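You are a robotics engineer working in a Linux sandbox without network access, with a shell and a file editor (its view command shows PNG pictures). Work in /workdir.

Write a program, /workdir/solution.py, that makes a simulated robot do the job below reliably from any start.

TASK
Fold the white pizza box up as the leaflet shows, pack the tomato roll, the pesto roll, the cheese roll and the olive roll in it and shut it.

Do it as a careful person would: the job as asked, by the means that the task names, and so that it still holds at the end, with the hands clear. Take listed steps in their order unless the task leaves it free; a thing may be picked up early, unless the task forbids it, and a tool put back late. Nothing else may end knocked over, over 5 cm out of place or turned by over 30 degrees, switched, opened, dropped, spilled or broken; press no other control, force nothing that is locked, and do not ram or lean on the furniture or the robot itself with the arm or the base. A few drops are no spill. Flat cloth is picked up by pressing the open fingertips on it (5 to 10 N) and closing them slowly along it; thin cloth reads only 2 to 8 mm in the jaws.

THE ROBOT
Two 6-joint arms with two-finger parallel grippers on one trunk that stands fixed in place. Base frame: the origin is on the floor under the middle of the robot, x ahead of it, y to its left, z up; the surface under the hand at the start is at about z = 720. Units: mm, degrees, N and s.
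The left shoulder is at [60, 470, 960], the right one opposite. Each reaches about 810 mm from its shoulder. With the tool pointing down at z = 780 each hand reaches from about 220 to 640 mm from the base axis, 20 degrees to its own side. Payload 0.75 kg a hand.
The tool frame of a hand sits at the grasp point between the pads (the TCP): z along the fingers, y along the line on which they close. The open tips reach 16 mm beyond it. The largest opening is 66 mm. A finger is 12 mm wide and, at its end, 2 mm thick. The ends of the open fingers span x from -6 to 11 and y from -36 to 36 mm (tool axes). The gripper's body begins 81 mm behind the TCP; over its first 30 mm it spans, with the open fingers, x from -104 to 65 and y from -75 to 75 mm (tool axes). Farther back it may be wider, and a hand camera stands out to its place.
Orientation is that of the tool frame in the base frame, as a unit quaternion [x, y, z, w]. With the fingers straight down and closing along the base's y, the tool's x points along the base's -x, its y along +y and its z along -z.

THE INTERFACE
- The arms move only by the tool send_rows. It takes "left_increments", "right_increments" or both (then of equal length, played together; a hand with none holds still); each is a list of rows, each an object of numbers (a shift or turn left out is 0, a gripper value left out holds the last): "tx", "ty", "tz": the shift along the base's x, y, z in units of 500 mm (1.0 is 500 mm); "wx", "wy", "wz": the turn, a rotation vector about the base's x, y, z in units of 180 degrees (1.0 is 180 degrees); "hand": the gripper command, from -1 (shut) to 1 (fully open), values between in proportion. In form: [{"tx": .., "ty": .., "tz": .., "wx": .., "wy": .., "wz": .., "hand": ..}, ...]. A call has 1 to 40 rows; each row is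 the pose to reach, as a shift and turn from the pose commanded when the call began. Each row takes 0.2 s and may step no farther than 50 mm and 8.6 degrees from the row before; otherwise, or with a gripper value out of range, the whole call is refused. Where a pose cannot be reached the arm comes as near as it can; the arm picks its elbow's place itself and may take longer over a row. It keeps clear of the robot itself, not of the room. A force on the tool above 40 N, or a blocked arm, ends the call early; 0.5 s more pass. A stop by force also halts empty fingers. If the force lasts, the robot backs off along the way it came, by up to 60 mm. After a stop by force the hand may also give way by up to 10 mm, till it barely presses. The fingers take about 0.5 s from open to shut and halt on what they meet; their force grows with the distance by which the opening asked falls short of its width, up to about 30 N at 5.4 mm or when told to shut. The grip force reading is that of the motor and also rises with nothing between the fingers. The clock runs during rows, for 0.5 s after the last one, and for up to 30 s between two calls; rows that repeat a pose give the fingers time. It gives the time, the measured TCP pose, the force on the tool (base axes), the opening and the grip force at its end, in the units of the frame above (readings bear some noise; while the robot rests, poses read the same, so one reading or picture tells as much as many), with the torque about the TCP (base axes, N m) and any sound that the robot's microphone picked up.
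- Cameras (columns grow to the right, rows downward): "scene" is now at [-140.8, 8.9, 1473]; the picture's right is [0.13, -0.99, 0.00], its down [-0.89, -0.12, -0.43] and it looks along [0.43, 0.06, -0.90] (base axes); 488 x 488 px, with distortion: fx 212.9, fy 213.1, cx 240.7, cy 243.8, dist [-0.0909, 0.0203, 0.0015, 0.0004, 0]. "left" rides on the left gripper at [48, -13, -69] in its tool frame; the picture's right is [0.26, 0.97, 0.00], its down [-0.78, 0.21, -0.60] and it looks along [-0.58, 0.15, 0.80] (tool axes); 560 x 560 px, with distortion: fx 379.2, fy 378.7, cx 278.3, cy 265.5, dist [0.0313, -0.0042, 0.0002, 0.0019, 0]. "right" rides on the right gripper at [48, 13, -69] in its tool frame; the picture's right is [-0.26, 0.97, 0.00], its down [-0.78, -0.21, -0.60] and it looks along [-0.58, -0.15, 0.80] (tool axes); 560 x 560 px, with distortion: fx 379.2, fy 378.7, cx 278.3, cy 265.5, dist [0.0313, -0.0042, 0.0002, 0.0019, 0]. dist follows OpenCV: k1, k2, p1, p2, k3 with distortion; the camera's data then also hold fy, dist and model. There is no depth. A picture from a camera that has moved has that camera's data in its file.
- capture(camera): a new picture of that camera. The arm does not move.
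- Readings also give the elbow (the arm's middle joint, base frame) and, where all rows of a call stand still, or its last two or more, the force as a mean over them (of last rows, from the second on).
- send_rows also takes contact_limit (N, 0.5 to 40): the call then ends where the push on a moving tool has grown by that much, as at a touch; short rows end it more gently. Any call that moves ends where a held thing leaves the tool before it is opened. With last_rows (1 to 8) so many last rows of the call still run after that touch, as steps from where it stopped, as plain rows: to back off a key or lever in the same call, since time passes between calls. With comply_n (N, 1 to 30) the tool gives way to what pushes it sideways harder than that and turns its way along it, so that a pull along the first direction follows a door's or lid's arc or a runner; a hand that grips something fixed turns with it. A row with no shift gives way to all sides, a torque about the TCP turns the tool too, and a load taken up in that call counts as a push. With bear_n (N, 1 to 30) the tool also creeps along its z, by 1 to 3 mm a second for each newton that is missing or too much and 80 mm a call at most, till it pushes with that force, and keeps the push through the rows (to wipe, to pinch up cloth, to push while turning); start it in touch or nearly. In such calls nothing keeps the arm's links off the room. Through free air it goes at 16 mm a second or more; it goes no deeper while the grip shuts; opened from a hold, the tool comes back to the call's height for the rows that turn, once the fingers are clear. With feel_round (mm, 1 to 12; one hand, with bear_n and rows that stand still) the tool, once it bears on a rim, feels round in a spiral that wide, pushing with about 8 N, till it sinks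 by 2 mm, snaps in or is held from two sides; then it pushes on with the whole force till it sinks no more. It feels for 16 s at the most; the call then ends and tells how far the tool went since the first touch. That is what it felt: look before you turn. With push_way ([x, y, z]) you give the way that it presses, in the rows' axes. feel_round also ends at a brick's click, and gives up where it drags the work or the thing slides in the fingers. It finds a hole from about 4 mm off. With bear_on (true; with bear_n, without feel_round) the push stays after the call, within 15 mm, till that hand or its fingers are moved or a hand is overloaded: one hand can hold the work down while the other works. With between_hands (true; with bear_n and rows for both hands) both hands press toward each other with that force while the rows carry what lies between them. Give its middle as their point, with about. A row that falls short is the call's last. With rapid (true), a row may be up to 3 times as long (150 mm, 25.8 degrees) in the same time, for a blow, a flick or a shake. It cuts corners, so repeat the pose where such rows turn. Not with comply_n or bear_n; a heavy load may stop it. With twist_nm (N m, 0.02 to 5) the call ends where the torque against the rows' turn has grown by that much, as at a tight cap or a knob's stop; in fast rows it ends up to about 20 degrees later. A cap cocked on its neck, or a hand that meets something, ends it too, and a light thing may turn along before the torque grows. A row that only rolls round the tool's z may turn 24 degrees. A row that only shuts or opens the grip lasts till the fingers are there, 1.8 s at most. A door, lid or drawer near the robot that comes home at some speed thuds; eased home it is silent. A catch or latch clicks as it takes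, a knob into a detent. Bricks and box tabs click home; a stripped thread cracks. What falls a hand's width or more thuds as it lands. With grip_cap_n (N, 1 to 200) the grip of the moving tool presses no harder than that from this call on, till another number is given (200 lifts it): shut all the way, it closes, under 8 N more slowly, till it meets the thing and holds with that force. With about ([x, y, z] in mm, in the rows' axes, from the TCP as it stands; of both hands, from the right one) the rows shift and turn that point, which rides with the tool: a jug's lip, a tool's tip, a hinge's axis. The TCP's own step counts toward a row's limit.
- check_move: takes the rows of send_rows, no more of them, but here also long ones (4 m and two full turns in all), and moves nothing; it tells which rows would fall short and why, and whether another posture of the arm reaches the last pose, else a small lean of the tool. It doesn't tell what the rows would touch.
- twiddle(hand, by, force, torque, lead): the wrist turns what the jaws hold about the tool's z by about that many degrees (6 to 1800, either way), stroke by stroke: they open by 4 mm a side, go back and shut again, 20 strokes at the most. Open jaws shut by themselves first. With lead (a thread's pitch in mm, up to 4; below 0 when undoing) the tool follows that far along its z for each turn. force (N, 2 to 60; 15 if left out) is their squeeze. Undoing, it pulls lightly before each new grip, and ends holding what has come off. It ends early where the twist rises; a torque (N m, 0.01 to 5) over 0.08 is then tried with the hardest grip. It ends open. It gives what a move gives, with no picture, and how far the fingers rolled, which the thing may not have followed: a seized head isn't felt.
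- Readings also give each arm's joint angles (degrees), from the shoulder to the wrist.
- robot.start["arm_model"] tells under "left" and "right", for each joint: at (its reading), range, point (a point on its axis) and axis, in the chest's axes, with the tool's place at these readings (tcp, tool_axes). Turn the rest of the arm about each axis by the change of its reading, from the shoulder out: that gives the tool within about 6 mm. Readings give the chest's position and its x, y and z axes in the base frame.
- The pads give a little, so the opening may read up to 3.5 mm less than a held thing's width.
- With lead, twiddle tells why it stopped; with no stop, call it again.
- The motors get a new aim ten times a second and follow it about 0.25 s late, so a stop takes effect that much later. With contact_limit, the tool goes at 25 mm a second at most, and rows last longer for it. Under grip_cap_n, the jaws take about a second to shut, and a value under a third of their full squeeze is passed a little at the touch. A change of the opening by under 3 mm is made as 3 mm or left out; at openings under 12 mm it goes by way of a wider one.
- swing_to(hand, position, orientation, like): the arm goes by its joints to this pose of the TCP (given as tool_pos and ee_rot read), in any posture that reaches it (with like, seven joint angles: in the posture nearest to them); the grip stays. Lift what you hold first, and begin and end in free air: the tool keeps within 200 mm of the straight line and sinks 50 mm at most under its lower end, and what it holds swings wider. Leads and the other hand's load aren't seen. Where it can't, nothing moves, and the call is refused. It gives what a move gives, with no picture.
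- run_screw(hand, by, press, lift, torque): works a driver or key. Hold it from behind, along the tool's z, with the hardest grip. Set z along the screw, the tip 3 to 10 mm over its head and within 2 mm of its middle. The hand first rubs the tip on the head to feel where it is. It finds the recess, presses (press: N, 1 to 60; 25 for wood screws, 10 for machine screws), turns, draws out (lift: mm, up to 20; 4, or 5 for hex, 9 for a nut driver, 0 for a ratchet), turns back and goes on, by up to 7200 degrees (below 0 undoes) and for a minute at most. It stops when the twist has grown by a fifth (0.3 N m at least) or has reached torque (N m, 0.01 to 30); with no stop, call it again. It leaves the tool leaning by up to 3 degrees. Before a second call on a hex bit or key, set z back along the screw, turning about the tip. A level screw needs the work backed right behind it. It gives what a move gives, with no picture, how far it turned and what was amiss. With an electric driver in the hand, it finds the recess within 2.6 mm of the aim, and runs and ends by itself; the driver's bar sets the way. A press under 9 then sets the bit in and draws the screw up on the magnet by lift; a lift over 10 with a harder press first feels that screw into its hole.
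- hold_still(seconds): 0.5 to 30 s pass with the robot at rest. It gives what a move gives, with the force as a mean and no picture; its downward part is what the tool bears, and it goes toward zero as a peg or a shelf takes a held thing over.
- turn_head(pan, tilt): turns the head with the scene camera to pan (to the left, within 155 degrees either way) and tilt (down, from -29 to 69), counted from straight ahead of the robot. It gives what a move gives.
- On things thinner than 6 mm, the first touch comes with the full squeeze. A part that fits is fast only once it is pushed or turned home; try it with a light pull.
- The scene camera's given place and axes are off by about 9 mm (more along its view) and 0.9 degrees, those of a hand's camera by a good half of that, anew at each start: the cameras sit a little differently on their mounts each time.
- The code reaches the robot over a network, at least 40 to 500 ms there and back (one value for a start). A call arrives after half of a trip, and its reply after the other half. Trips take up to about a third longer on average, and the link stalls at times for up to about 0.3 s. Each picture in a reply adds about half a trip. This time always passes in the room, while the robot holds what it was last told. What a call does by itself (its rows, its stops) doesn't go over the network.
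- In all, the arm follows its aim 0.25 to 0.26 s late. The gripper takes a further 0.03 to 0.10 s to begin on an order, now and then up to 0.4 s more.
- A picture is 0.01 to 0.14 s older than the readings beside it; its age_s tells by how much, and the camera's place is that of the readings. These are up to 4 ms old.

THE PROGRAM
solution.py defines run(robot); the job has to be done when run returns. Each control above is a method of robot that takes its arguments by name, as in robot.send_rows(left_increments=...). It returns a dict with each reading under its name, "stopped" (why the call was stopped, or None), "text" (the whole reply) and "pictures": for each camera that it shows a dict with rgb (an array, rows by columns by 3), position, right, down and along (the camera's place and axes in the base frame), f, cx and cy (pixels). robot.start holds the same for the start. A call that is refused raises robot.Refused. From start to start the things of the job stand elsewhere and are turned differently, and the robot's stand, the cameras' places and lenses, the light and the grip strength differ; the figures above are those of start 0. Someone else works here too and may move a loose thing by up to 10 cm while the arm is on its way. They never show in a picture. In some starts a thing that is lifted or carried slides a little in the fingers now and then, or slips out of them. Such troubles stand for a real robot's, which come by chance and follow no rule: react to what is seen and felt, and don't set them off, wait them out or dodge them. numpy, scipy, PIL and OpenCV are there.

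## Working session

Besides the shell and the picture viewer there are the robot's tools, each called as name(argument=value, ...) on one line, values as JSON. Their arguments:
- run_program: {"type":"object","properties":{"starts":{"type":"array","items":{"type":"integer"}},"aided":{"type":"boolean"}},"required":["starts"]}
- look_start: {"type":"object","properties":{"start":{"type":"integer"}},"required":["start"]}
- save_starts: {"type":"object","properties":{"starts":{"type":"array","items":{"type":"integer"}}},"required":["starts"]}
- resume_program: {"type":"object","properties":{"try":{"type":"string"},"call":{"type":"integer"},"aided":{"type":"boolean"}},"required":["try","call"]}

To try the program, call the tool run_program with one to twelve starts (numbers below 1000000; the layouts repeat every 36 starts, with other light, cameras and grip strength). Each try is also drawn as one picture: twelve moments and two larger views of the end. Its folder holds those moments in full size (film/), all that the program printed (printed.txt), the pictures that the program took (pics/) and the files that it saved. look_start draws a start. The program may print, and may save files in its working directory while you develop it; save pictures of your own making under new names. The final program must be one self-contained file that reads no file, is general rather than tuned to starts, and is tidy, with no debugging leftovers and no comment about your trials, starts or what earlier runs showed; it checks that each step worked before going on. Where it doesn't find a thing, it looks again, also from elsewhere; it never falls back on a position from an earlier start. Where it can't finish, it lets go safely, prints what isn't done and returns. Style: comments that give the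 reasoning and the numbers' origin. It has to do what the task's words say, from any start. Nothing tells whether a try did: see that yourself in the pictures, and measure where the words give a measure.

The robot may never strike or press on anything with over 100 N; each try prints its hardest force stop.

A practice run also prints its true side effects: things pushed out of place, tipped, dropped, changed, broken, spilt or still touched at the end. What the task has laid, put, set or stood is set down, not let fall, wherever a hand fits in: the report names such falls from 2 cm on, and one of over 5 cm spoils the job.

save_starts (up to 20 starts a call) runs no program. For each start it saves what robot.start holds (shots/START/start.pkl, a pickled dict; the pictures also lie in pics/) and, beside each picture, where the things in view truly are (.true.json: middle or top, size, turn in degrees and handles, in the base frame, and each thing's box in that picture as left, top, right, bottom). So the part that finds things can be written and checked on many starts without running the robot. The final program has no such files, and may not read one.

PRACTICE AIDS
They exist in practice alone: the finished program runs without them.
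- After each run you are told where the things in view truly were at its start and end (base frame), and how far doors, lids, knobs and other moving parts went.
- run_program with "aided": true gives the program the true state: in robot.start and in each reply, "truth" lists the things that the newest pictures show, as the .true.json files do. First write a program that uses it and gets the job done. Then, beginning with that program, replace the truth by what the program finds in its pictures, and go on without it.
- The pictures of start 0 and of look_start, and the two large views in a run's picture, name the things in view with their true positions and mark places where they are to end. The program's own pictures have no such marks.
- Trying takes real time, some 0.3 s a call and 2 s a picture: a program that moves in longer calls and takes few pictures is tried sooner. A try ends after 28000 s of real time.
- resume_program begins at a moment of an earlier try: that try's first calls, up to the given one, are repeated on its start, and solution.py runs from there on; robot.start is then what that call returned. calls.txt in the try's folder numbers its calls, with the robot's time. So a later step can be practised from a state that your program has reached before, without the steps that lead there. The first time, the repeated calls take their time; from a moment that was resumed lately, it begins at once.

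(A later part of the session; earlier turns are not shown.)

```bash
cd /workdir && mkdir -p dev/keep/src_109 && cp src/*.py dev/keep/src_109/ && wc -l src/*.py && cat src/a_arm.py
```

```text
  472 src/a_arm.py
  354 src/b_see.py
   65 src/c_food.py
  400 src/d_bench.py
  577 src/e_job.py
 1868 total
"""Fold the pizza box as its leaflet shows, pack the four rolls and shut the lid.

The flat blank is the yardstick: its outline calibrates both arms and their cameras. From then
on a hinged model of the box is fitted to the hand cameras' pictures before and after each fold.
The left hand does most of the folding while the right one holds the card, which slides at less
than a newton. Units are mm, degrees, N and s. A pose is (position, 3x3 axes) in the base frame.
"""
import re
from contextlib import suppress
from functools import cache
from itertools import islice, product

import cv2
import numpy as np
from scipy.ndimage import map_coordinates
from scipy.optimize import least_squares
from scipy.spatial.transform import Rotation


class GiveUp(Exception):
    """A step cannot be done."""


class Astray(Exception):
    """A thing is not where it was last seen, so the move has to be planned anew."""


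# ---------------------------------------------------------------------------------- geometry

TABLE = 720.0
UP = np.array([0, 0, 1.0])
DOWN = np.diag([-1.0, 1.0, -1.0])  # the tool's axes with the fingers down, closing along y
NO_PUSH = np.zeros(3)


def ray(angle):
    return np.array([np.cos(np.radians(angle)), np.sin(np.radians(angle))])


def rx(angle):
    c, s = ray(angle)
    return np.array([[1, 0, 0], [0, c, -s], [0, s, c]])


def ry(angle):
    c, s = ray(angle)
    return np.array([[c, 0, s], [0, 1, 0], [-s, 0, c]])


def rz(angle):
    c, s = ray(angle)
    return np.array([[c, -s, 0], [s, c, 0], [0, 0, 1]])


def turn(vector):
    return Rotation.from_rotvec(np.asarray(vector, float), degrees=True).as_matrix()


def rotvec(axes):
    return Rotation.from_matrix(axes).as_rotvec(degrees=True)


def bearing(vector):
    return np.degrees(np.arctan2(vector[1], vector[0]))


def place(spot, points):
    """Points of a thing that lies on the table at spot = (x, y, yaw), in the base frame."""
    return np.asarray(points, float) @ rz(spot[2]).T + [spot[0], spot[1], TABLE]


def moved(pose, shift):
    return pose[0] + shift, pose[1]


def line(start, end, mm, degrees):
    """Poses on the straight way after start, at most so far apart."""
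    shift, spin = end[0] - start[0], rotvec(end[1] @ start[1].T)
    n = int(max(np.linalg.norm(shift) / mm, np.linalg.norm(spin) / degrees) + 0.999) or 1
    return [(start[0] + shift * i / n, turn(spin * i / n) @ start[1]) for i in range(1, n + 1)]


def span(first, last, step):
    """Evenly spaced values after first, up to last."""
    return np.linspace(first, last, int(abs(last - first) / step) + 2)[1:]


# -------------------------------------------------------------------------------- kinematics

# From robot.start["arm_model"]: link lengths, and the upper arm's built-in kink. The right
# arm's turning joints count the other way round than the left one's.
SHOULDER = {'left': np.array([60, 470, 960.0]), 'right': np.array([60, -470, 960.0])}
SENSE = {'left': -1, 'right': 1}
UPPER_ARM, KINK, FOREARM, HAND = 305.94, 11.31, 300.0, 200.0
TIP = np.array([4.3, 0, 16.0])  # between the fingers' ends, in the tool's axes
WIDE = 66.0  # the largest opening

# Balls (x, y, z, radius in the tool's axes) round the gripper's body, camera and fingers.
BALLS = np.array([(0, 55, -96, 25), (0, -55, -96, 25), (0, 20, -96, 30), (0, -20, -96, 30),
                  (-80, 0, -100, 28), (-45, 0, -115, 28), (45, 0, -80, 25), (4, 30, 0, 10),
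                  (4, -30, 0, 10), (4, 38, -35, 20), (4, -38, -35, 20), (4, 42, -65, 25),
                  (4, -42, -65, 25), (0, 0, -140, 40), (0, 0, -200, 38)], float)
# Corners of the open fingers, which thicken toward the hand, and of the body behind them.
OPEN_HAND = np.array([[4.3 + x * (6 + 0.07 * d), y * (33 + 0.26 * d * outer), 16 - d]
                      for d, x, y, outer in product(range(0, 80, 8), (1, -1), (1, -1), (0, 1))]
                     + [[x, y, -81] for x, y in product((-30, 30), range(-75, 76, 25))] + [[-104, 0, -81], [65, 0, -60]])
PLATFORM_X, PLATFORM_Z = 185, 833  # the front upper edge of the plate that the arms stand on


def links(side, q):
    """The tool's pose, and each joint's axis and a point on it."""
    sense, shoulder = SENSE[side], SHOULDER[side]
    waist = rz(sense * q[0])
    elbow = shoulder + waist @ ry(q[1] + KINK) @ [0, 0, UPPER_ARM]
    forearm = waist @ ry(q[1] + q[2])
    wrist = elbow + forearm[:, 2] * FOREARM
    rolled = forearm @ rz(sense * q[3])
    tool = rolled @ ry(q[4]) @ rz(sense * q[5])
    axes = np.array([sense * UP, waist[:, 1], waist[:, 1], sense * forearm[:, 2], rolled[:, 1],
                     sense * tool[:, 2]])
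    points = np.array([shoulder, shoulder, elbow, wrist, wrist, wrist])
    return wrist + tool[:, 2] * HAND, tool, axes, points


def forward(side, q):
    return links(side, q)[:2]


def inverse(side, pose, near=None):
    """Joint angles for a pose, with the wrist nearest to near; None if it is too far away."""
    sense, wrist = SENSE[side], pose[0] - pose[1][:, 2] * HAND - SHOULDER[side]
    cosine = (wrist @ wrist - UPPER_ARM ** 2 - FOREARM ** 2) / (2 * UPPER_ARM * FOREARM)
    if abs(cosine) > 1:
        return None
    waist, bend = bearing(wrist), np.degrees(np.arccos(cosine))
    tilt = bearing([wrist[2], np.hypot(*wrist[:2])]) - bearing([UPPER_ARM, 0] + FOREARM * ray(bend))
    m = (rz(waist) @ ry(tilt + bend)).T @ pose[1]
    pitch = np.degrees(np.arccos(np.clip(m[2, 2], -1, 1)))
    ways = np.array([[sense * waist, tilt - KINK, bend + KINK, sense * bearing(k * m[:2, 2]),
                      k * pitch, sense * bearing([-k * m[2, 0], k * m[2, 1]])] for k in (1, -1)])
    if near is None:
        return ways[0]
    ways[:, 3::2] = near[3::2] + (ways[:, 3::2] - near[3::2] + 180) % 360 - 180
    return ways[abs(ways - near).sum(1).argmin()]


def jacobian(side, q):
    """Metres and radians of the tool for a radian of each joint."""
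    position, _, axes, points = links(side, q)
    return np.vstack([np.cross(axes, position - points).T / 1000, axes.T])


def gravity(side, q):
    """The links' weight as a torque at each joint, in N m."""
    _, tool, axes, points = links(side, q)
    shoulder, elbow, wrist = points[1:4]
    # Kilograms, centre, and how many joints carry it; the masses are fitted to the arm's sag.
    masses = [(0.95, shoulder + 0.68 * (elbow - shoulder), 2),
              (0.4, elbow + 0.35 * (wrist - elbow), 3), (0.35, elbow + 0.8 * (wrist - elbow), 4),
              (0.1, wrist + tool @ [0, 0, 45], 5), (0.65, wrist + tool @ [-8, 0, 115], 6)]
    torque = np.zeros(6)
    for mass, centre, n in masses:
        arm = (centre - points[:n]) / 1000
        torque[:n] += 9.81 * mass * (arm[:, 0] * axes[:n, 1] - arm[:, 1] * axes[:n, 0])
    return torque


def balls(side, q):
    """Centres and radii of the balls round the hand and the forearm."""
    position, tool, _, points = links(side, q)
    forearm = points[3] + np.outer([0.2, 0.4, 0.6, 0.8, 1], points[2] - points[3])
    return np.vstack([position + BALLS[:, :3] @ tool.T, forearm]), np.r_[BALLS[:, 3], [35] * 5]


def at(point, axes, opening=0.0):
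    """The pose that puts the fingers' ends on a point.

    With an opening it is the end of the finger on the tool's +y side; below 0, the other one.
    """
    return np.asarray(point, float) - axes @ (TIP + [0, opening / 2, 0]), axes


def leaning(point, heading, lean):
    """The pose in which both fingers, 12 mm wide, stand on a level face and point outward by lean."""
    return at(point + 6 * ray(lean)[1] * UP, rz(heading) @ ry(-lean) @ DOWN)


# -------------------------------------------------------------------------------------- arms

# How each joint falls short of its command, fitted to commands and readings: degrees per N m
# of the links' weight, degrees lost to friction (fixed, and per N m), and degrees per N m that
# the command has to lie beyond a contact to press on it.
SAG = np.array([0, 0.187, 0.131, 0.93, 0.69, 0])
FRICTION = np.array([0.2, 0.56, 0.42, 0.12, 0.2, 0.15])
LOAD_FRICTION = np.array([0, 0.08, 0.026, 0, 0, 0])
GIVE = np.array([0.3, 0.22, 0.25, 1.5, 1.5, 1.5])
HALT_DOUBT = np.diag([6, 6, 6, 0.8, 0.8, 0.8]) ** 2  # what friction hides of the commanded pose


class Arm:
    """One soft arm: where it truly is, and what to command so that it gets somewhere."""

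    def __init__(self, side, reading):
        self.side, self.other = side, None
        self.errors = np.zeros(12)  # joint offsets; shift and turn of the camera on its mount
        self.friction = np.ones(6)  # this arm's friction, as a share of the usual
        self.doubt = np.eye(12) * 0.25 ** 2  # covariance of the commanded pose and the friction
        self.opening, self.push = WIDE, NO_PUSH
        self.read(reading)
        self.halt()
        centre, axes = camera_of(reading['pictures'][side])
        position, tool = forward(side, self.q)
        self.mount = tool.T @ (centre - position), tool.T @ axes  # of its camera

    def read(self, reading):
        side = self.side
        q = np.delete(reading[side + '_joint angles'], 2)
        # The position is read more finely than the angles, so it polishes the first three.
        j = np.radians(1000) * jacobian(side, q)[:3, :3]
        miss = reading[side + '_tool_pos'] - forward(side, q)[0]
        q[:3] += np.linalg.solve(j.T @ j + np.eye(3), j.T @ miss)
        self.q, self.gap = q, reading[side + '_opening']

    def joints(self):
        return self.q + self.errors[:6]

    def pose(self):
        return forward(self.side, self.joints())

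    def heading(self, point):
        return bearing(point - SHOULDER[self.side])

    def tip(self, sense=0):
        """The end of the finger on the tool's +y (1) or -y (-1) side, or the point between."""
        position, axes = self.pose()
        return position + axes @ (TIP + [0, sense * self.gap / 2, 0])

    def at_work(self):
        return self.tip()[2] < TABLE + 65  # the box's walls are 53 mm high

    def above(self, pose, height):
        """A higher pose, from which shoulder and elbow both turn downward to reach this one.

        Friction then holds both back the same way, and the fingers land where they should.
        """
        q = inverse(self.side, pose)
        if q is None:
            return pose
        _, _, axes, points = links(self.side, q)
        way = np.cross(axes[1], 2 * points[3] - points[1] - points[2])
        return moved(pose, way * height / way[2])

    def halt(self):
        """After a stop the robot counts its rows from where the arm is."""
        self.commanded = forward(self.side, self.q - SAG * gravity(self.side, self.q))
        self.aim, self.goal, self.lead = self.q.copy(), self.pose(), np.zeros(6)
        self.doubt[:6] = self.doubt[:, :6] = 0
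        self.doubt[:6, :6] = HALT_DOUBT

    def command(self, pose, push):
        """The pose to ask for, so that the tool comes to this one and presses with push."""
        q = inverse(self.side, pose, self.aim + self.errors[:6])
        if q is None:
            raise GiveUp(f'the {self.side} hand cannot reach {pose[0].round()}')
        q = q - self.errors[:6]
        load = gravity(self.side, q)
        # Friction holds each joint back against the way that it last went.
        self.lead = np.clip(self.lead + (q - self.aim) / 0.06, -1, 1)
        self.aim = q
        if push[2] < -5:
            self.lead[1] = 1
        rub = self.lead * self.friction * (FRICTION + LOAD_FRICTION * abs(load))
        press = GIVE * (jacobian(self.side, q)[:3].T @ push)
        return forward(self.side, q - SAG * load + rub + press)

    def learn(self, before):
        """A Kalman step on the commanded pose and the friction, after a move through free air."""
        load, asked = gravity(self.side, self.q), inverse(self.side, self.commanded, self.q)
        sliding = (abs(self.lead) > 0.99) & ((self.q - before) * self.lead > 0.7)
        if asked is None or abs(self.q[4]) < 12 or not sliding.any():
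            return
        j = jacobian(self.side, self.q)
        j = np.vstack([np.radians(1000) * j[:3], self.commanded[1].T @ j[3:]])
        rub = self.lead * (FRICTION + LOAD_FRICTION * abs(load))
        h = np.c_[np.linalg.inv(j), -np.diag(rub)][sliding]
        miss = (self.q - asked - SAG * load + rub * self.friction)[sliding]
        noise = np.array([0.2, 0.2, 0.2, 0.5, 0.35, 0.5])[sliding]
        spread = h @ self.doubt @ h.T + np.diag(noise ** 2)
        if miss @ np.linalg.solve(spread, miss) > 40:
            # It has met something, or was stopped unannounced between calls; the next move tells.
            self.doubt[:6, :6] += HALT_DOUBT
            return
        gain = self.doubt @ h.T @ np.linalg.inv(spread)
        step = gain @ miss
        self.doubt += np.diag(np.repeat([0.15, 0.02, 0.005, 0.005], 3) ** 2) - gain @ h @ self.doubt
        self.commanded = self.commanded[0] + step[:3], self.commanded[1] @ turn(step[3:6])
        self.friction = self.friction + step[6:]

    def apart(self, q):
        """The distance that the arm would keep from the other one, as the robot reckons it."""
        mine, radii = balls(self.side, q - self.errors[:6])
        theirs, their_radii = balls(self.other.side, self.other.q)
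        return (np.linalg.norm(mine[:, None] - theirs, axis=2) - radii[:, None] - their_radii).min()

    def room(self, q):
        """The same, or that from the platform if it is less."""
        centres, radii = balls(self.side, q)
        plate = np.hypot(*np.maximum(centres[:, ::2] - [PLATFORM_X, PLATFORM_Z], 0).T) - radii - 16
        return min(self.apart(q), plate.min())

    def strain(self, poses, margin=0):
        """How awkward a run of poses is; infinite if out of reach, or within margin of the other arm."""
        q, worst = None, 0
        for pose in poses:
            q = inverse(self.side, pose, q)
            # A few degrees inside the joints' ranges, and short of a stretched elbow.
            if q is None or q[1] > 66 or q[2] < 32 or q[4] > 121 or q[4] < -100:
                return np.inf
            room, rolls = self.room(q), abs(q[3::2])
            if room < 0 or rolls.max() > 168 or room < margin and self.apart(q) < margin:
                return np.inf
            worst = max(worst, 2 * max(0, 25 - room) + max(0, 50 - q[2]) + max(0, 30 - abs(q[4]))
                        + np.maximum(rolls - 90, 0).sum() / 5)
        return worst

    def choose(self, options, poses_of, cost=lambda option: 0):
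        """The way of doing a move that is least awkward and costs least."""
        options = list(options)
        marks = [self.strain(poses_of(option)) + cost(option) for option in options]
        if min(marks) == np.inf:
            raise GiveUp(f'the {self.side} hand cannot reach {poses_of(options[0])[0][0].round()}')
        return options[int(np.argmin(marks))]


class Rig:
    """Both arms. A waypoint is (pose, opening, push)."""

    def __init__(self, robot):
        self.robot, self.clicks = robot, 0
        self.left, self.right = self.arms = Arm('left', robot.start), Arm('right', robot.start)
        self.left.other, self.right.other = self.right, self.left

    def take_in(self, reply):
        for arm in self.arms:
            arm.read(reply)
        self.clicks += sum(heard.count('click') for heard in re.findall('heard:.*', reply['text']))

    def send(self, paths, **options):
        """Play {arm: waypoints}; gives the reply and, if cut short, the waypoint it was at."""
        orders = {arm: [(arm.command(pose, push), opening) for pose, opening, push in path]
                  for arm, path in paths.items()}
        last = {arm: arm.commanded for arm in paths}
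        rows, waypoint_of_row = {arm: [] for arm in paths}, []
        for i in range(len(next(iter(paths.values())))):
            # A row may step 50 mm and 8.6 degrees.
            n = max(len(line(last[arm], orders[arm][i][0], 48, 8.3)) for arm in paths)
            waypoint_of_row += [i] * n
            for arm in paths:
                (position, axes), opening = orders[arm][i]
                shift, spin = position - last[arm][0], rotvec(axes @ last[arm][1].T)
                rows[arm] += [(last[arm][0] + shift * k / n, turn(spin * k / n) @ last[arm][1], opening)
                              for k in range(1, n + 1)]
                last[arm] = position, axes
        done = 0
        while done < len(waypoint_of_row):
            steps = {arm: np.array([[*(position - arm.commanded[0]) / 500,
                                     *rotvec(axes @ arm.commanded[1].T) / 180, 2 * opening / WIDE - 1]
                                    for position, axes, opening in rows[arm][done:done + 40]])
                     for arm in paths}
            # A call ends before its turn comes near half a circle, where the rotation vector jumps.
            n = min(np.r_[np.linalg.norm(s[:, 3:6], axis=1) > 0.94, True].argmax() for s in steps.values())
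            keys = ('tx', 'ty', 'tz', 'wx', 'wy', 'wz', 'hand')
            reply = self.robot.send_rows(**options, **{
                arm.side + '_increments': [dict(zip(keys, row)) for row in steps[arm][:n].tolist()]
                for arm in paths})
            for arm in paths:
                arm.commanded = rows[arm][done + n - 1][:2]
            self.take_in(reply)
            if reply['stopped'] or 'approached as far' in reply['text']:
                for arm in self.arms if reply['stopped'] else paths:
                    arm.halt()
                row = re.search(r'row (\d+)', reply['stopped'] or '')
                return reply, waypoint_of_row[done + min(n, int(row[1]) if row else n) - 1]
            done += n
        return reply, None

    def play(self, paths, free=False, carrying=False, **options):
        """Follow {arm: waypoints}; free says that the way leads through free air."""
        n = max(map(len, paths.values()))
        paths = {arm: path + path[-1:] * (n - len(path)) for arm, path in paths.items()}
        before = {arm: arm.q.copy() for arm in paths}
        # A stop also takes the push off the other hand, which then has to press again.
        holding = {arm: (arm.goal, arm.opening, arm.push) for arm in self.arms
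                   if arm not in paths and arm.push.any()}
        for _ in range(12):
            for arm, path in paths.items():
                arm.goal, arm.opening, arm.push = path[-1]
            reply, reached = self.send(paths, **options)
            if reached is None:
                break
            free = False
            if carrying or 'held thing left' not in (reply['stopped'] or ''):
                for arm in paths:
                    arm.push = NO_PUSH
                if holding:
                    self.play({arm: [waypoint] * 2 for arm, waypoint in holding.items()})
                break
            # Card that gives way between the fingers counts as lost too; the fold goes on.
            paths = {arm: path[reached:] for arm, path in paths.items()}
            n = len(next(iter(paths.values())))
            paths.update({arm: [waypoint] * n for arm, waypoint in holding.items()})
        if free:
            for arm in paths:
                arm.learn(before[arm])
        return reply

    def go(self, arm, *poses, opening=None, push=NO_PUSH, mm=15, degrees=7, rest=0, **options):
        """Straight lines through the poses, in rows of so many mm, then rest rows at the end."""
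        opening, path = arm.opening if opening is None else opening, []
        for start, end in zip((arm.goal,) + poses, poses):
            path += [(pose, opening, np.array(push, float)) for pose in line(start, end, mm, degrees)]
        return self.play({arm: path + path[-1:] * rest}, **options)

    def trace(self, arm, waypoints, mm=6, degrees=5):
        """Straight lines through the waypoints, with the opening changing evenly on the way."""
        path, start, gap = [], arm.goal, arm.opening
        for end, opening, push in waypoints:
            poses = line(start, end, mm, degrees)
            gaps = np.linspace(gap, opening, len(poses) + 1)[1:]
            path += [(pose, g, push) for pose, g in zip(poses, gaps)]
            start, gap = end, opening
        return self.play({arm: path})

    def grip(self, arm, opening, cap=200, rest=2, **options):
        return self.go(arm, arm.goal, opening=opening, rest=rest, grip_cap_n=cap, **options)

    def wait(self, seconds):
        self.take_in(self.robot.hold_still(seconds=seconds))

    def route(self, arm, pose, obstacles):
        """Joint angles along the lowest way to a pose that keeps clear of the obstacles' points."""
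        def clearance(q):
            centres, radii = balls(arm.side, q)
            apart = np.linalg.norm(centres[:, None] - obstacles, axis=2).min(1)
            things = (np.minimum(apart, centres[:, 2] - TABLE) - radii).min()
            return min(things, arm.room(q), arm.apart(q) - 20)  # the robot keeps 30 mm between its arms

        first, final = arm.aim + arm.errors[:6], inverse(arm.side, pose)
        if final is None:
            raise GiveUp(f'the {arm.side} hand cannot reach {pose[0].round()}')
        wanted, best = min(20, clearance(first), clearance(final)) - 3, (-np.inf, None)
        for up_first, up_last in ((0, 0), (0, 80), (80, 0), (80, 80), (0, 160), (160, 0), (160, 160)):
            stops = [first, inverse(arm.side, moved(arm.goal, up_first * UP), first),
                     inverse(arm.side, moved(pose, up_last * UP), final), final]
            if any(q is None for q in stops):
                continue
            way = np.vstack([np.linspace(a, b, int(abs(b - a).max() / 1.5) + 2)[1:]
                             for a, b in zip(stops, stops[1:])])
            best = max(best, (min(map(clearance, way[::2])), way), key=lambda b: b[0])
            if best[0] >= wanted:
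                break
        if best[1] is None:
            raise GiveUp(f'the {arm.side} arm is stretched too far')
        return best[1]

    def travel(self, arm, pose, obstacles, opening):
        path, last = [], arm.goal
        for q in self.route(arm, pose, obstacles):
            if len(line(last, forward(arm.side, q), 28, 6)) > 1:
                last = forward(arm.side, q)
                path.append((last, opening, NO_PUSH))
        return self.play({arm: path + [(pose, opening, NO_PUSH)] * 2}, free=True, grip_cap_n=200)
```

```bash
cd /workdir && cat src/d_bench.py
```

```text
# -------------------------------------------------------------------- looking, holding, moving

# Where the box lies for each piece of work: there both hands reach it, and stay clear of each
# other, of the robot's platform and of the leaflet. The third number is how far inside the
# table's near edge its middle has to be, for the fingers to have the table under them.
SPOTS = {'start far side': (385, 225, 75), 'far side': (385, 225, 75),
         'start near side': (445, 230, 172), 'near side': (425, 230, 75),
         'ears': (412, 258, 75), 'front wall': (392, 78, 75), 'back wall': (420, 40, 75),
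         'far wing': (385, 20, 50), 'near wing': (460, 20, 75), 'rolls': (420, 12, 100)}
PARKED = {side: (shoulder + [280, 0, 60], DOWN) for side, shoulder in SHOULDER.items()}
BOARD_LIMIT = -160  # at those spots the blank and the right hand need the table down to this y


class Bench(Rig):
    """The arms, and what they know of the things on the table."""

    def __init__(self, robot):
        super().__init__(robot)
        self.box, self.board = Box((430, 200, 0)), np.array([430, -150, 0.0])  # first guesses
        self.edge = 0  # the x of the table's near edge
        self.board_home = None  # where the board stood, once it has been moved
        for arm in self.arms:
            arm.lens = View(robot.start['pictures'][arm.side], arm)  # to foresee what it would show
        self.wall_grip = None  # (spin, side lean) while the right hand pinches the front wall

    def obstacles(self):
        rolls = np.mgrid[-90:91:30, -90:91:30, 32:33].reshape(3, -1).T
        return np.vstack([self.box.cloud(), place(self.board, rolls)])

    def spot_for(self, work):
        x, y, inside = SPOTS[work]
        return np.array([max(x, self.edge + inside), y, 0])

    def make_way(self, arm, way):
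        """Park the other hand if it is idle and would be close to this one at these joint angles."""
        if not arm.other.at_work() and any(arm.apart(q) < 15 for q in way if q is not None):
            self.travel(arm.other, PARKED[arm.other.side], self.obstacles(), WIDE)

    def move_to(self, arm, pose, opening=WIDE):
        for _ in range(3):
            self.make_way(arm, self.route(arm, pose, self.obstacles()))
            self.travel(arm, pose, self.obstacles(), opening)
            if np.linalg.norm(arm.pose()[0] - pose[0]) < 30:
                return
            self.rise(arm, 40)
        raise GiveUp(f'the {arm.side} hand does not get to {pose[0].round()}')

    def park(self, arm):
        self.move_to(arm, PARKED[arm.side])

    def rise(self, arm, height=70):
        arm.goal = arm.pose()[0], arm.goal[1]
        self.make_way(arm, [inverse(arm.side, moved(arm.goal, z * UP), arm.q) for z in (0, height)])
        self.go(arm, moved(arm.goal, height * UP), free=True)

    def shoot(self, arm):
        return View(self.robot.capture(camera=arm.side)['pictures'][arm.side], arm)

    def viewpoints(self, arm, target):
        """Poses from which the hand's camera faces target: the easiest, then ever other ones."""
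        obstacles, poses, costs = self.obstacles(), [], []
        margin = 40 if arm.other.at_work() else 0  # an idle hand would make way
        for heading, pitch, distance in product(range(-90, 91, 30), range(-25, 36, 15),
                                                (270, 330, 400, 480, 570, 680)):
            axes = rz(arm.heading(target) + heading) @ ry(pitch) @ DOWN
            position = target - axes @ (arm.mount[0] + arm.mount[1][:, 2] * distance)
            # The leaflet stands at the table's far side, so the hand keeps to the near half.
            if position[0] < 480 and np.linalg.norm(obstacles - position, axis=1).min() > 90:
                poses.append((position, axes))
                costs.append(arm.strain(poses[-1:], margin) + abs(heading) / 6 + abs(pitch - 5) / 3
                             + abs(distance - 330) / 8)
        unlike = np.full(len(poses), 60.0)
        while poses and min(costs) < np.inf:
            best = int(np.argmin(costs - unlike))
            yield poses[best]
            costs[best] = np.inf
            turns = [np.linalg.norm(rotvec(axes @ poses[best][1].T)) for _, axes in poses]
            unlike = np.minimum(unlike, turns)

    def view_from(self, arm, pose):
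        with suppress(GiveUp):  # a picture from as near as the hand gets may do as well
            self.move_to(arm, pose)
        return self.shoot(arm)

    def views(self, arm, target, count):
        return (self.view_from(arm, pose) for pose in islice(self.viewpoints(arm, target), count))

    def head_views(self):
        for arm in self.arms:
            self.withdraw(arm)
        for pan in (None, 0, 30, -30):
            if pan is not None:
                self.robot.turn_head(pan=pan, tilt=60)
            yield View(self.robot.capture(camera='scene')['pictures']['scene'])

    def survey_box(self):
        """Find the box roughly, with the head's camera."""
        box = self.box.but((430, 200, 0))
        for view in self.head_views():
            score, spot = view.search(view.white, view.box_edges(box), box.spot, 260, range(-60, 61, 4), 11)
            if score > 0.35:
                self.box = box.but(view.fit(box.but(spot), reaches=(3, 2))[0].spot)
                return
        raise GiveUp('the box is not to be seen')

    def survey_board(self):
        best = 0, None
        for view in self.head_views():
            best = max(best, find_board(view, (430, -150), 240), key=lambda b: b[0])
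            if best[0] > 0.55:  # other things score up to 0.5
                break
        self.board = best[1]

    def find_table_edge(self):
        """The nearest line along y from which on the head's picture is a third brighter."""
        view = View(self.robot.capture(camera='scene')['pictures']['scene'])
        # That camera is off by up to 25 mm on the table; the box, whose spot is known, shows by how much.
        seen = view.search(view.white, view.box_edges(self.box), self.box.spot, 44, range(-4, 5, 2), 4)[1]
        off = np.clip(seen[0] - self.box.spot[0], -25, 25)
        grid, rgb = view.from_above(np.array([420 + off, 200, TABLE]), 400, 4)
        brightness, x = np.log(rgb[..., 0] + 10), grid[:-3, 0, 0] + 6 - off
        rise = np.median(brightness[3:] - brightness[:-3], 1)
        self.edge = x[(rise > 0.3) & (x < self.box.spot[0] - 80) & (x < 400)].max(initial=0)

    def calibrate(self, arm):
        """Find an arm's errors from seven pictures of the card that lies flat.

        An error at the waist turns all that an arm sees alike. It shows only when the right arm
        is brought to agree with the left one about the box's spot, and then for both of them.
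        """
        # The joints read up to a few degrees wrong, the wrist's most. The camera sits some
        # millimetres off on its mount, most along its view, and half a degree askew.
        usual = np.array([1, 1, 1, 3, 3, 3, 4, 4, 7, 0.5, 0.5, 0.5])
        doubt = np.array([40, 40, 10] if arm is self.left else [2, 2, 0.4])

        def misses(x):
            errors, spot, left_waist = x[:12], x[12:15], x[15]
            swing, shoulder = self.left.errors[0] - left_waist, SHOULDER['left'] * [1, 1, 0]
            known = shoulder + rz(swing) @ (self.box.spot - shoulder) + swing * UP
            return np.concatenate([errors / usual, (spot - known) / doubt, [left_waist]] + [
                0.5 * ((view.pixels(place(spot, points), view.corrected(errors)) - pixels) * normals).sum(1)
                for view, points, pixels, normals in seen])

        for _ in range(3):
            seen, x = [], np.r_[arm.errors, self.box.spot, self.left.errors[0]]
            for view in self.views(arm, place(self.box.spot, [0, -20, 0]), 7):
                arm.lens.open |= view.open  # only the fingers are dark in every picture
                view.camera, box = view.corrected(x[:12]), self.box.but(x[12:15])
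                view.align(box)
                box, (points, pixels, normals), counts = view.fit(box, (), (20, 10, 5, 3), 3, 15)
                flat = points[:, 2] < TABLE + CARD + 1
                if flat.sum() > 40 and counts[0].sum() > 0.5 * counts[1].sum():
                    points = (points - place(box.spot, [0, 0, 0])) @ rz(box.spot[2])
                    seen.append((view, points[flat], pixels[flat], normals[flat]))
                    x = least_squares(misses, x, max_nfev=8).x
            if len(seen) >= 4 and np.percentile(abs(misses(x)), 90) < 2 and abs(misses(x)[12:15]).max() < 8:
                self.left.errors[0] = x[15]
                arm.errors, self.box = x[:12], self.box.but(x[12:15])
                for each in self.arms:
                    each.goal = forward(each.side, each.aim + each.errors[:6])
                return
            # The pictures disagree: the box has been moved between them.
            self.survey_box() if arm is self.left else self.look(self.left)
        raise GiveUp(f'the {arm.side} camera does not show the box clearly')

    def look(self, arm, *creases, or_else=None):
        """Measure the box's spot and these creases with a hand's camera; the first has to show.

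        The creases may also have the angles or_else, instead of those expected.
        """
        def vagueness(pose):
            arm.lens.camera = pose[0] + pose[1] @ arm.mount[0], pose[1] @ arm.mount[1]
            return arm.lens.vagueness(self.box, creases[:1])

        for _ in range(2):
            middle, crease = (self.box.crease(name)[0] for name in ('floor', (creases + ('floor',))[0]))
            poses = list(islice(self.viewpoints(arm, 0.3 * middle + 0.7 * crease), 12))
            # The easier viewpoints come first, and get a start of 8 % each.
            for k in np.argsort([vagueness(pose) * 1.08 ** k for k, pose in enumerate(poses)])[:3]:
                view = self.view_from(arm, poses[k])
                guesses = [self.box, self.box.but(angles=or_else)] if or_else else [self.box]
                for reach in (20, 130):
                    share, box = max((view.locate(guess, creases, reach) for guess in guesses), key=lambda b: b[0])
                    if share > 0.6:
                        self.box = box
                        return
            self.survey_box()
        raise GiveUp(f'the {(creases + ("box",))[0]} is not to be seen')

    def look_at_board(self):
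        """One clear picture of the board will do, or two dim ones that agree."""
        spots = []
        for _ in range(3):
            for view in self.views(self.right, place(self.board, [0, 0, BOARD_HEIGHT]), 3):
                score, spot = find_board(view, self.board, 140)
                if score > 0.55 or score > 0.35 and any(np.hypot(*(spot - old)[:2]) < 15 for old in spots):
                    self.board = spot
                    return view
                spots.append(spot)
            self.survey_board()
        raise GiveUp('the board is not to be seen')

    def hover(self, arm, pose_of, opening):
        """Come to pose_of(), and see from there that the box is still where it was."""
        self.move_to(arm, pose_of(), opening)
        box, _, (found, sought) = self.shoot(arm).fit(self.box, (), (14, 7, 4), 4)
        if found.sum() > max(15, 0.4 * sought.sum()):
            self.box = self.box.but(box.spot)
        elif sought.sum() > 20:
            before = self.box.spot
            self.look(arm)
            if np.hypot(*(self.box.spot - before)[:2]) > 10:
                raise Astray
            self.move_to(arm, pose_of(), opening)

    def land(self, arm, pose_of, opening, force):
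        """Set the fingers down on the box at pose_of() and press with that force."""
        self.hover(arm, lambda: moved(arm.above(pose_of(), 24), 45 * UP), opening)
        self.go(arm, arm.above(pose_of(), 24), free=True)
        self.touch_down(arm, pose_of(), force)

    def feel_down(self, arm, pose):
        """Lower the fingers to 9 mm under the rolls' tops; one in their way gets 5 N at most."""
        self.go(arm, pose, mm=5, free=True)
        if arm.pose()[0][2] > pose[0][2] + 5:
            self.rise(arm)
            raise Astray

    def touch_down(self, arm, pose, force):
        self.go(arm, arm.above(pose, 7), mm=8, free=True)
        self.go(arm, pose, push=-2 * UP, mm=4)
        # The push counts from the height at which the fingers have come to rest.
        self.go(arm, moved(pose, (arm.pose()[0] - pose[0]) * UP), push=-force * UP, rest=1)

    def pinning(self, arm, point):
        """The pose that pins the card down at a point, leaning out of the other hand's way."""
        def pose(way):
            return leaning(point, arm.heading(point) + way[0], way[1])

        return pose(arm.choose(product((0, -25, 25), range(0, 43, 3)),
                               lambda w: [arm.above(pose(w), 24), pose(w)],
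                               lambda w: abs(w[0]) + abs(w[1] - 35) / 2))

    def hold(self, arm, u, v, opening=WIDE, force=10):
        if arm.push.any():
            if np.linalg.norm(arm.tip() - place(self.box.spot, [u, v, CARD])) < 15:
                return
            self.rise(arm)
        self.land(arm, lambda: self.pinning(arm, place(self.box.spot, [u, v, CARD])), opening, force)

    def withdraw(self, arm):
        """Let go of the box and get out of the way."""
        if arm is self.right:
            self.wall_grip = None
        if arm.opening == 0:
            self.grip(arm, 30, rest=1)
        if arm.at_work():
            self.rise(arm)
        self.park(arm)

    def across(self, point, spin, lean=0, side_lean=0, gap=0, spot=None):
        """The hand over the box's middle line, with its body leaning toward the front by lean.

        With a spin of 0 or 180 it closes along v, and a gap puts the rear fingertip (below 0,
        the front one) on the point (v, z); with 90 or -90 it closes along u.
        """
        spot = self.box.spot if spot is None else spot
        axes = rz(spot[2]) @ rx(lean) @ ry(-side_lean) @ rz(spin) @ DOWN
        return at(place(spot, [0, *point]), axes, gap * ray(spin)[0])

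    def slide(self, spot):
        """Bring the box to a spot. It can be turned only by a wall, and else keeps its yaw."""
        angles = self.box.angles
        for attempt in range(5):
            off, shut = self.box.spot - spot, angles['lid'] > 75
            by_wall = angles['far side'] > 70 and max(spot[0], self.box.spot[0]) < 485 and not shut
            if np.hypot(*off[:2]) < 10 + 3 * attempt and (abs(off[2]) < 3 + attempt or not by_wall):
                return
            with suppress(Astray):
                if not by_wall:
                    self.drag_box(spot, [0, 45, 54] if shut else [0, 40, CARD], 7 + attempt)
                elif angles['front wall'] > 80:
                    self.carry_by_front(spot)
                else:
                    self.carry_by_side(spot)
                self.look(self.left)
        raise GiveUp('the box does not slide')

    def drag(self, arm, start, end, force, mm):
        """Fingers grip better than the table does, so what they press on comes along."""
        shift = (end[0] - start[0]) * [1, 1, 0]
        pull = 0.4 * shift / max(np.linalg.norm(shift), 1)
        self.go(arm, moved(end, arm.goal[0] - start[0]), mm=mm, push=force * (pull - UP))
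        self.rise(arm)

    def drag_box(self, goal, point, force):
        def pose(spin):
            return at(place(self.box.spot, point), rz(self.box.spot[2] + spin) @ DOWN)

        def shift():
            return np.append(goal[:2] - self.box.spot[:2], 0)

        arm = self.left
        self.withdraw(self.right)
        spin = arm.choose(range(0, 360, 30), lambda k: [arm.above(pose(k), 24), pose(k), moved(pose(k), shift())])
        self.land(arm, lambda: pose(spin), WIDE, force)
        self.drag(arm, pose(spin), moved(pose(spin), shift()), force, 10)
        self.box = self.box.but(self.box.spot + shift())

    def carry_by_side(self, spot):
        def pose(where, way):
            out, spin, v, lean = way
            axes = rz(where[2]) @ ry(4 * out) @ rx(lean) @ rz(spin) @ DOWN
            return at(place(where, [101 * out, v, 28]), axes)

        arm = self.left
        self.withdraw(self.right)
        sides = [out for out, name in ((-1, 'near side'), (1, 'far side')) if self.box.angles[name] > 70]
        way = arm.choose(product(sides, (90, -90), (-60, 0, 60), range(-30, 31, 15)),
                         lambda w: [pose(where, w) for where in np.linspace(self.box.spot, spot, 3)],
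                         lambda w: abs(w[3]) + abs(w[2]) / 20)
        self.pinch(arm, lambda: pose(self.box.spot, way), 70 * UP)
        self.go(arm, pose(spot, way), degrees=4, rest=1)
        self.box = self.box.but(spot)
        self.grip(arm, 30, rest=1)
        self.rise(arm)

    def pinch(self, arm, pose_of, away):
        """Shut the fingers on upright card at pose_of(), coming from away."""
        self.hover(arm, lambda: moved(pose_of(), away), 44)
        self.go(arm, pose_of(), free=True)
        self.grip(arm, 0)

    def take_front(self):
        """Pinch the double front wall, in a way that reaches all the spots for the lid's folds."""
        def pose(way, spot=None):
            return self.across((-90.5, 34), way[0], 0, way[1], spot=spot)

        if not self.wall_grip:
            spots = self.box.spot, self.spot_for('far wing'), self.spot_for('near wing')
            way = self.right.choose(product((0, 180), range(0, 31, 10)),
                                    lambda w: [pose(w, spot) for spot in spots],
                                    lambda w: w[1] / 5)
            self.pinch(self.right, lambda: pose(way), 70 * UP)
            self.wall_grip = way

    def carry_by_front(self, spot):
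        self.take_front()
        spin, side_lean = self.wall_grip
        self.go(self.right, self.across((-90.5, 33.5), spin, 0, side_lean, spot=spot), mm=12, degrees=4, rest=1)
        self.box = self.box.but(spot)

    def slide_board(self, goal):
        for attempt in range(7):
            view = self.look_at_board()
            if np.hypot(*(self.board - goal)[:2]) < 14 + 3 * attempt:
                return
            with suppress(Astray):
                self.drag_board(goal, view, (10, 8, 12)[attempt % 3])
        raise GiveUp('the board does not slide')

    def drag_board(self, goal, view, force):
        """Drag the board to a spot, with the shut fingers pressed on it between the rolls."""
        arm, middle = self.right, place(self.board, [0, 0, BOARD_HEIGHT])
        shift = 1.04 * np.append((goal - self.board)[:2], 0)  # the fingers creep by that much
        tops = [top for _, top in find_rolls(view, middle + ROLL_HEIGHT * UP, 140)]
        # The board swings round till its middle trails the fingers, and that is how it is steered.
        spin, heading = ((goal - self.board)[2] + 45) % 90 - 45, arm.heading(middle + shift / 2)
        steering = rz(bearing(shift) - spin)
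        ahead = middle + 30 * steering[:, 0]

        def lean_at(point):
            return arm.choose(range(0, 41, 5), lambda k: [leaning(point + [10, 10, z], heading, k) for z in (0, 80)],
                              lambda k: k / 2)

        lean, last_lean = lean_at(ahead), lean_at(ahead + shift)

        def crowding(point):
            fingers = point[:2] - np.outer([0, ROLL_HEIGHT * np.tan(np.radians(lean))], ray(heading))
            return sum(max(0, ROLL_RADIUS + 22 - np.hypot(*(top[:2] - fingers).T).min()) for top in tops)

        point = min(place(self.board, np.mgrid[-60:61:3, -60:61:3, 12:13].reshape(3, -1).T),
                    key=lambda p: 20 * crowding(p) + abs((p - ahead) @ steering) @ [1, 4, 0])
        pose = leaning(point, heading, lean)
        self.move_to(arm, moved(pose, 80 * UP))
        for height in (65, 30):  # the board or a roll may be moved while the hand is on its way
            self.go(arm, arm.above(pose, height), free=True)
            tops = [top for _, top in find_rolls(self.shoot(arm), point + ROLL_HEIGHT * UP, 110)]
            if crowding(point) > 10:
                self.rise(arm)
                raise Astray
        self.grip(arm, 0)
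        self.feel_down(arm, arm.above(pose, 11))
        if self.board_home is None:
            self.board_home = self.board
        self.touch_down(arm, pose, force)
        self.drag(arm, pose, leaning(point + shift, heading + spin, last_lean), force, 8)
        self.board = self.board + shift
```

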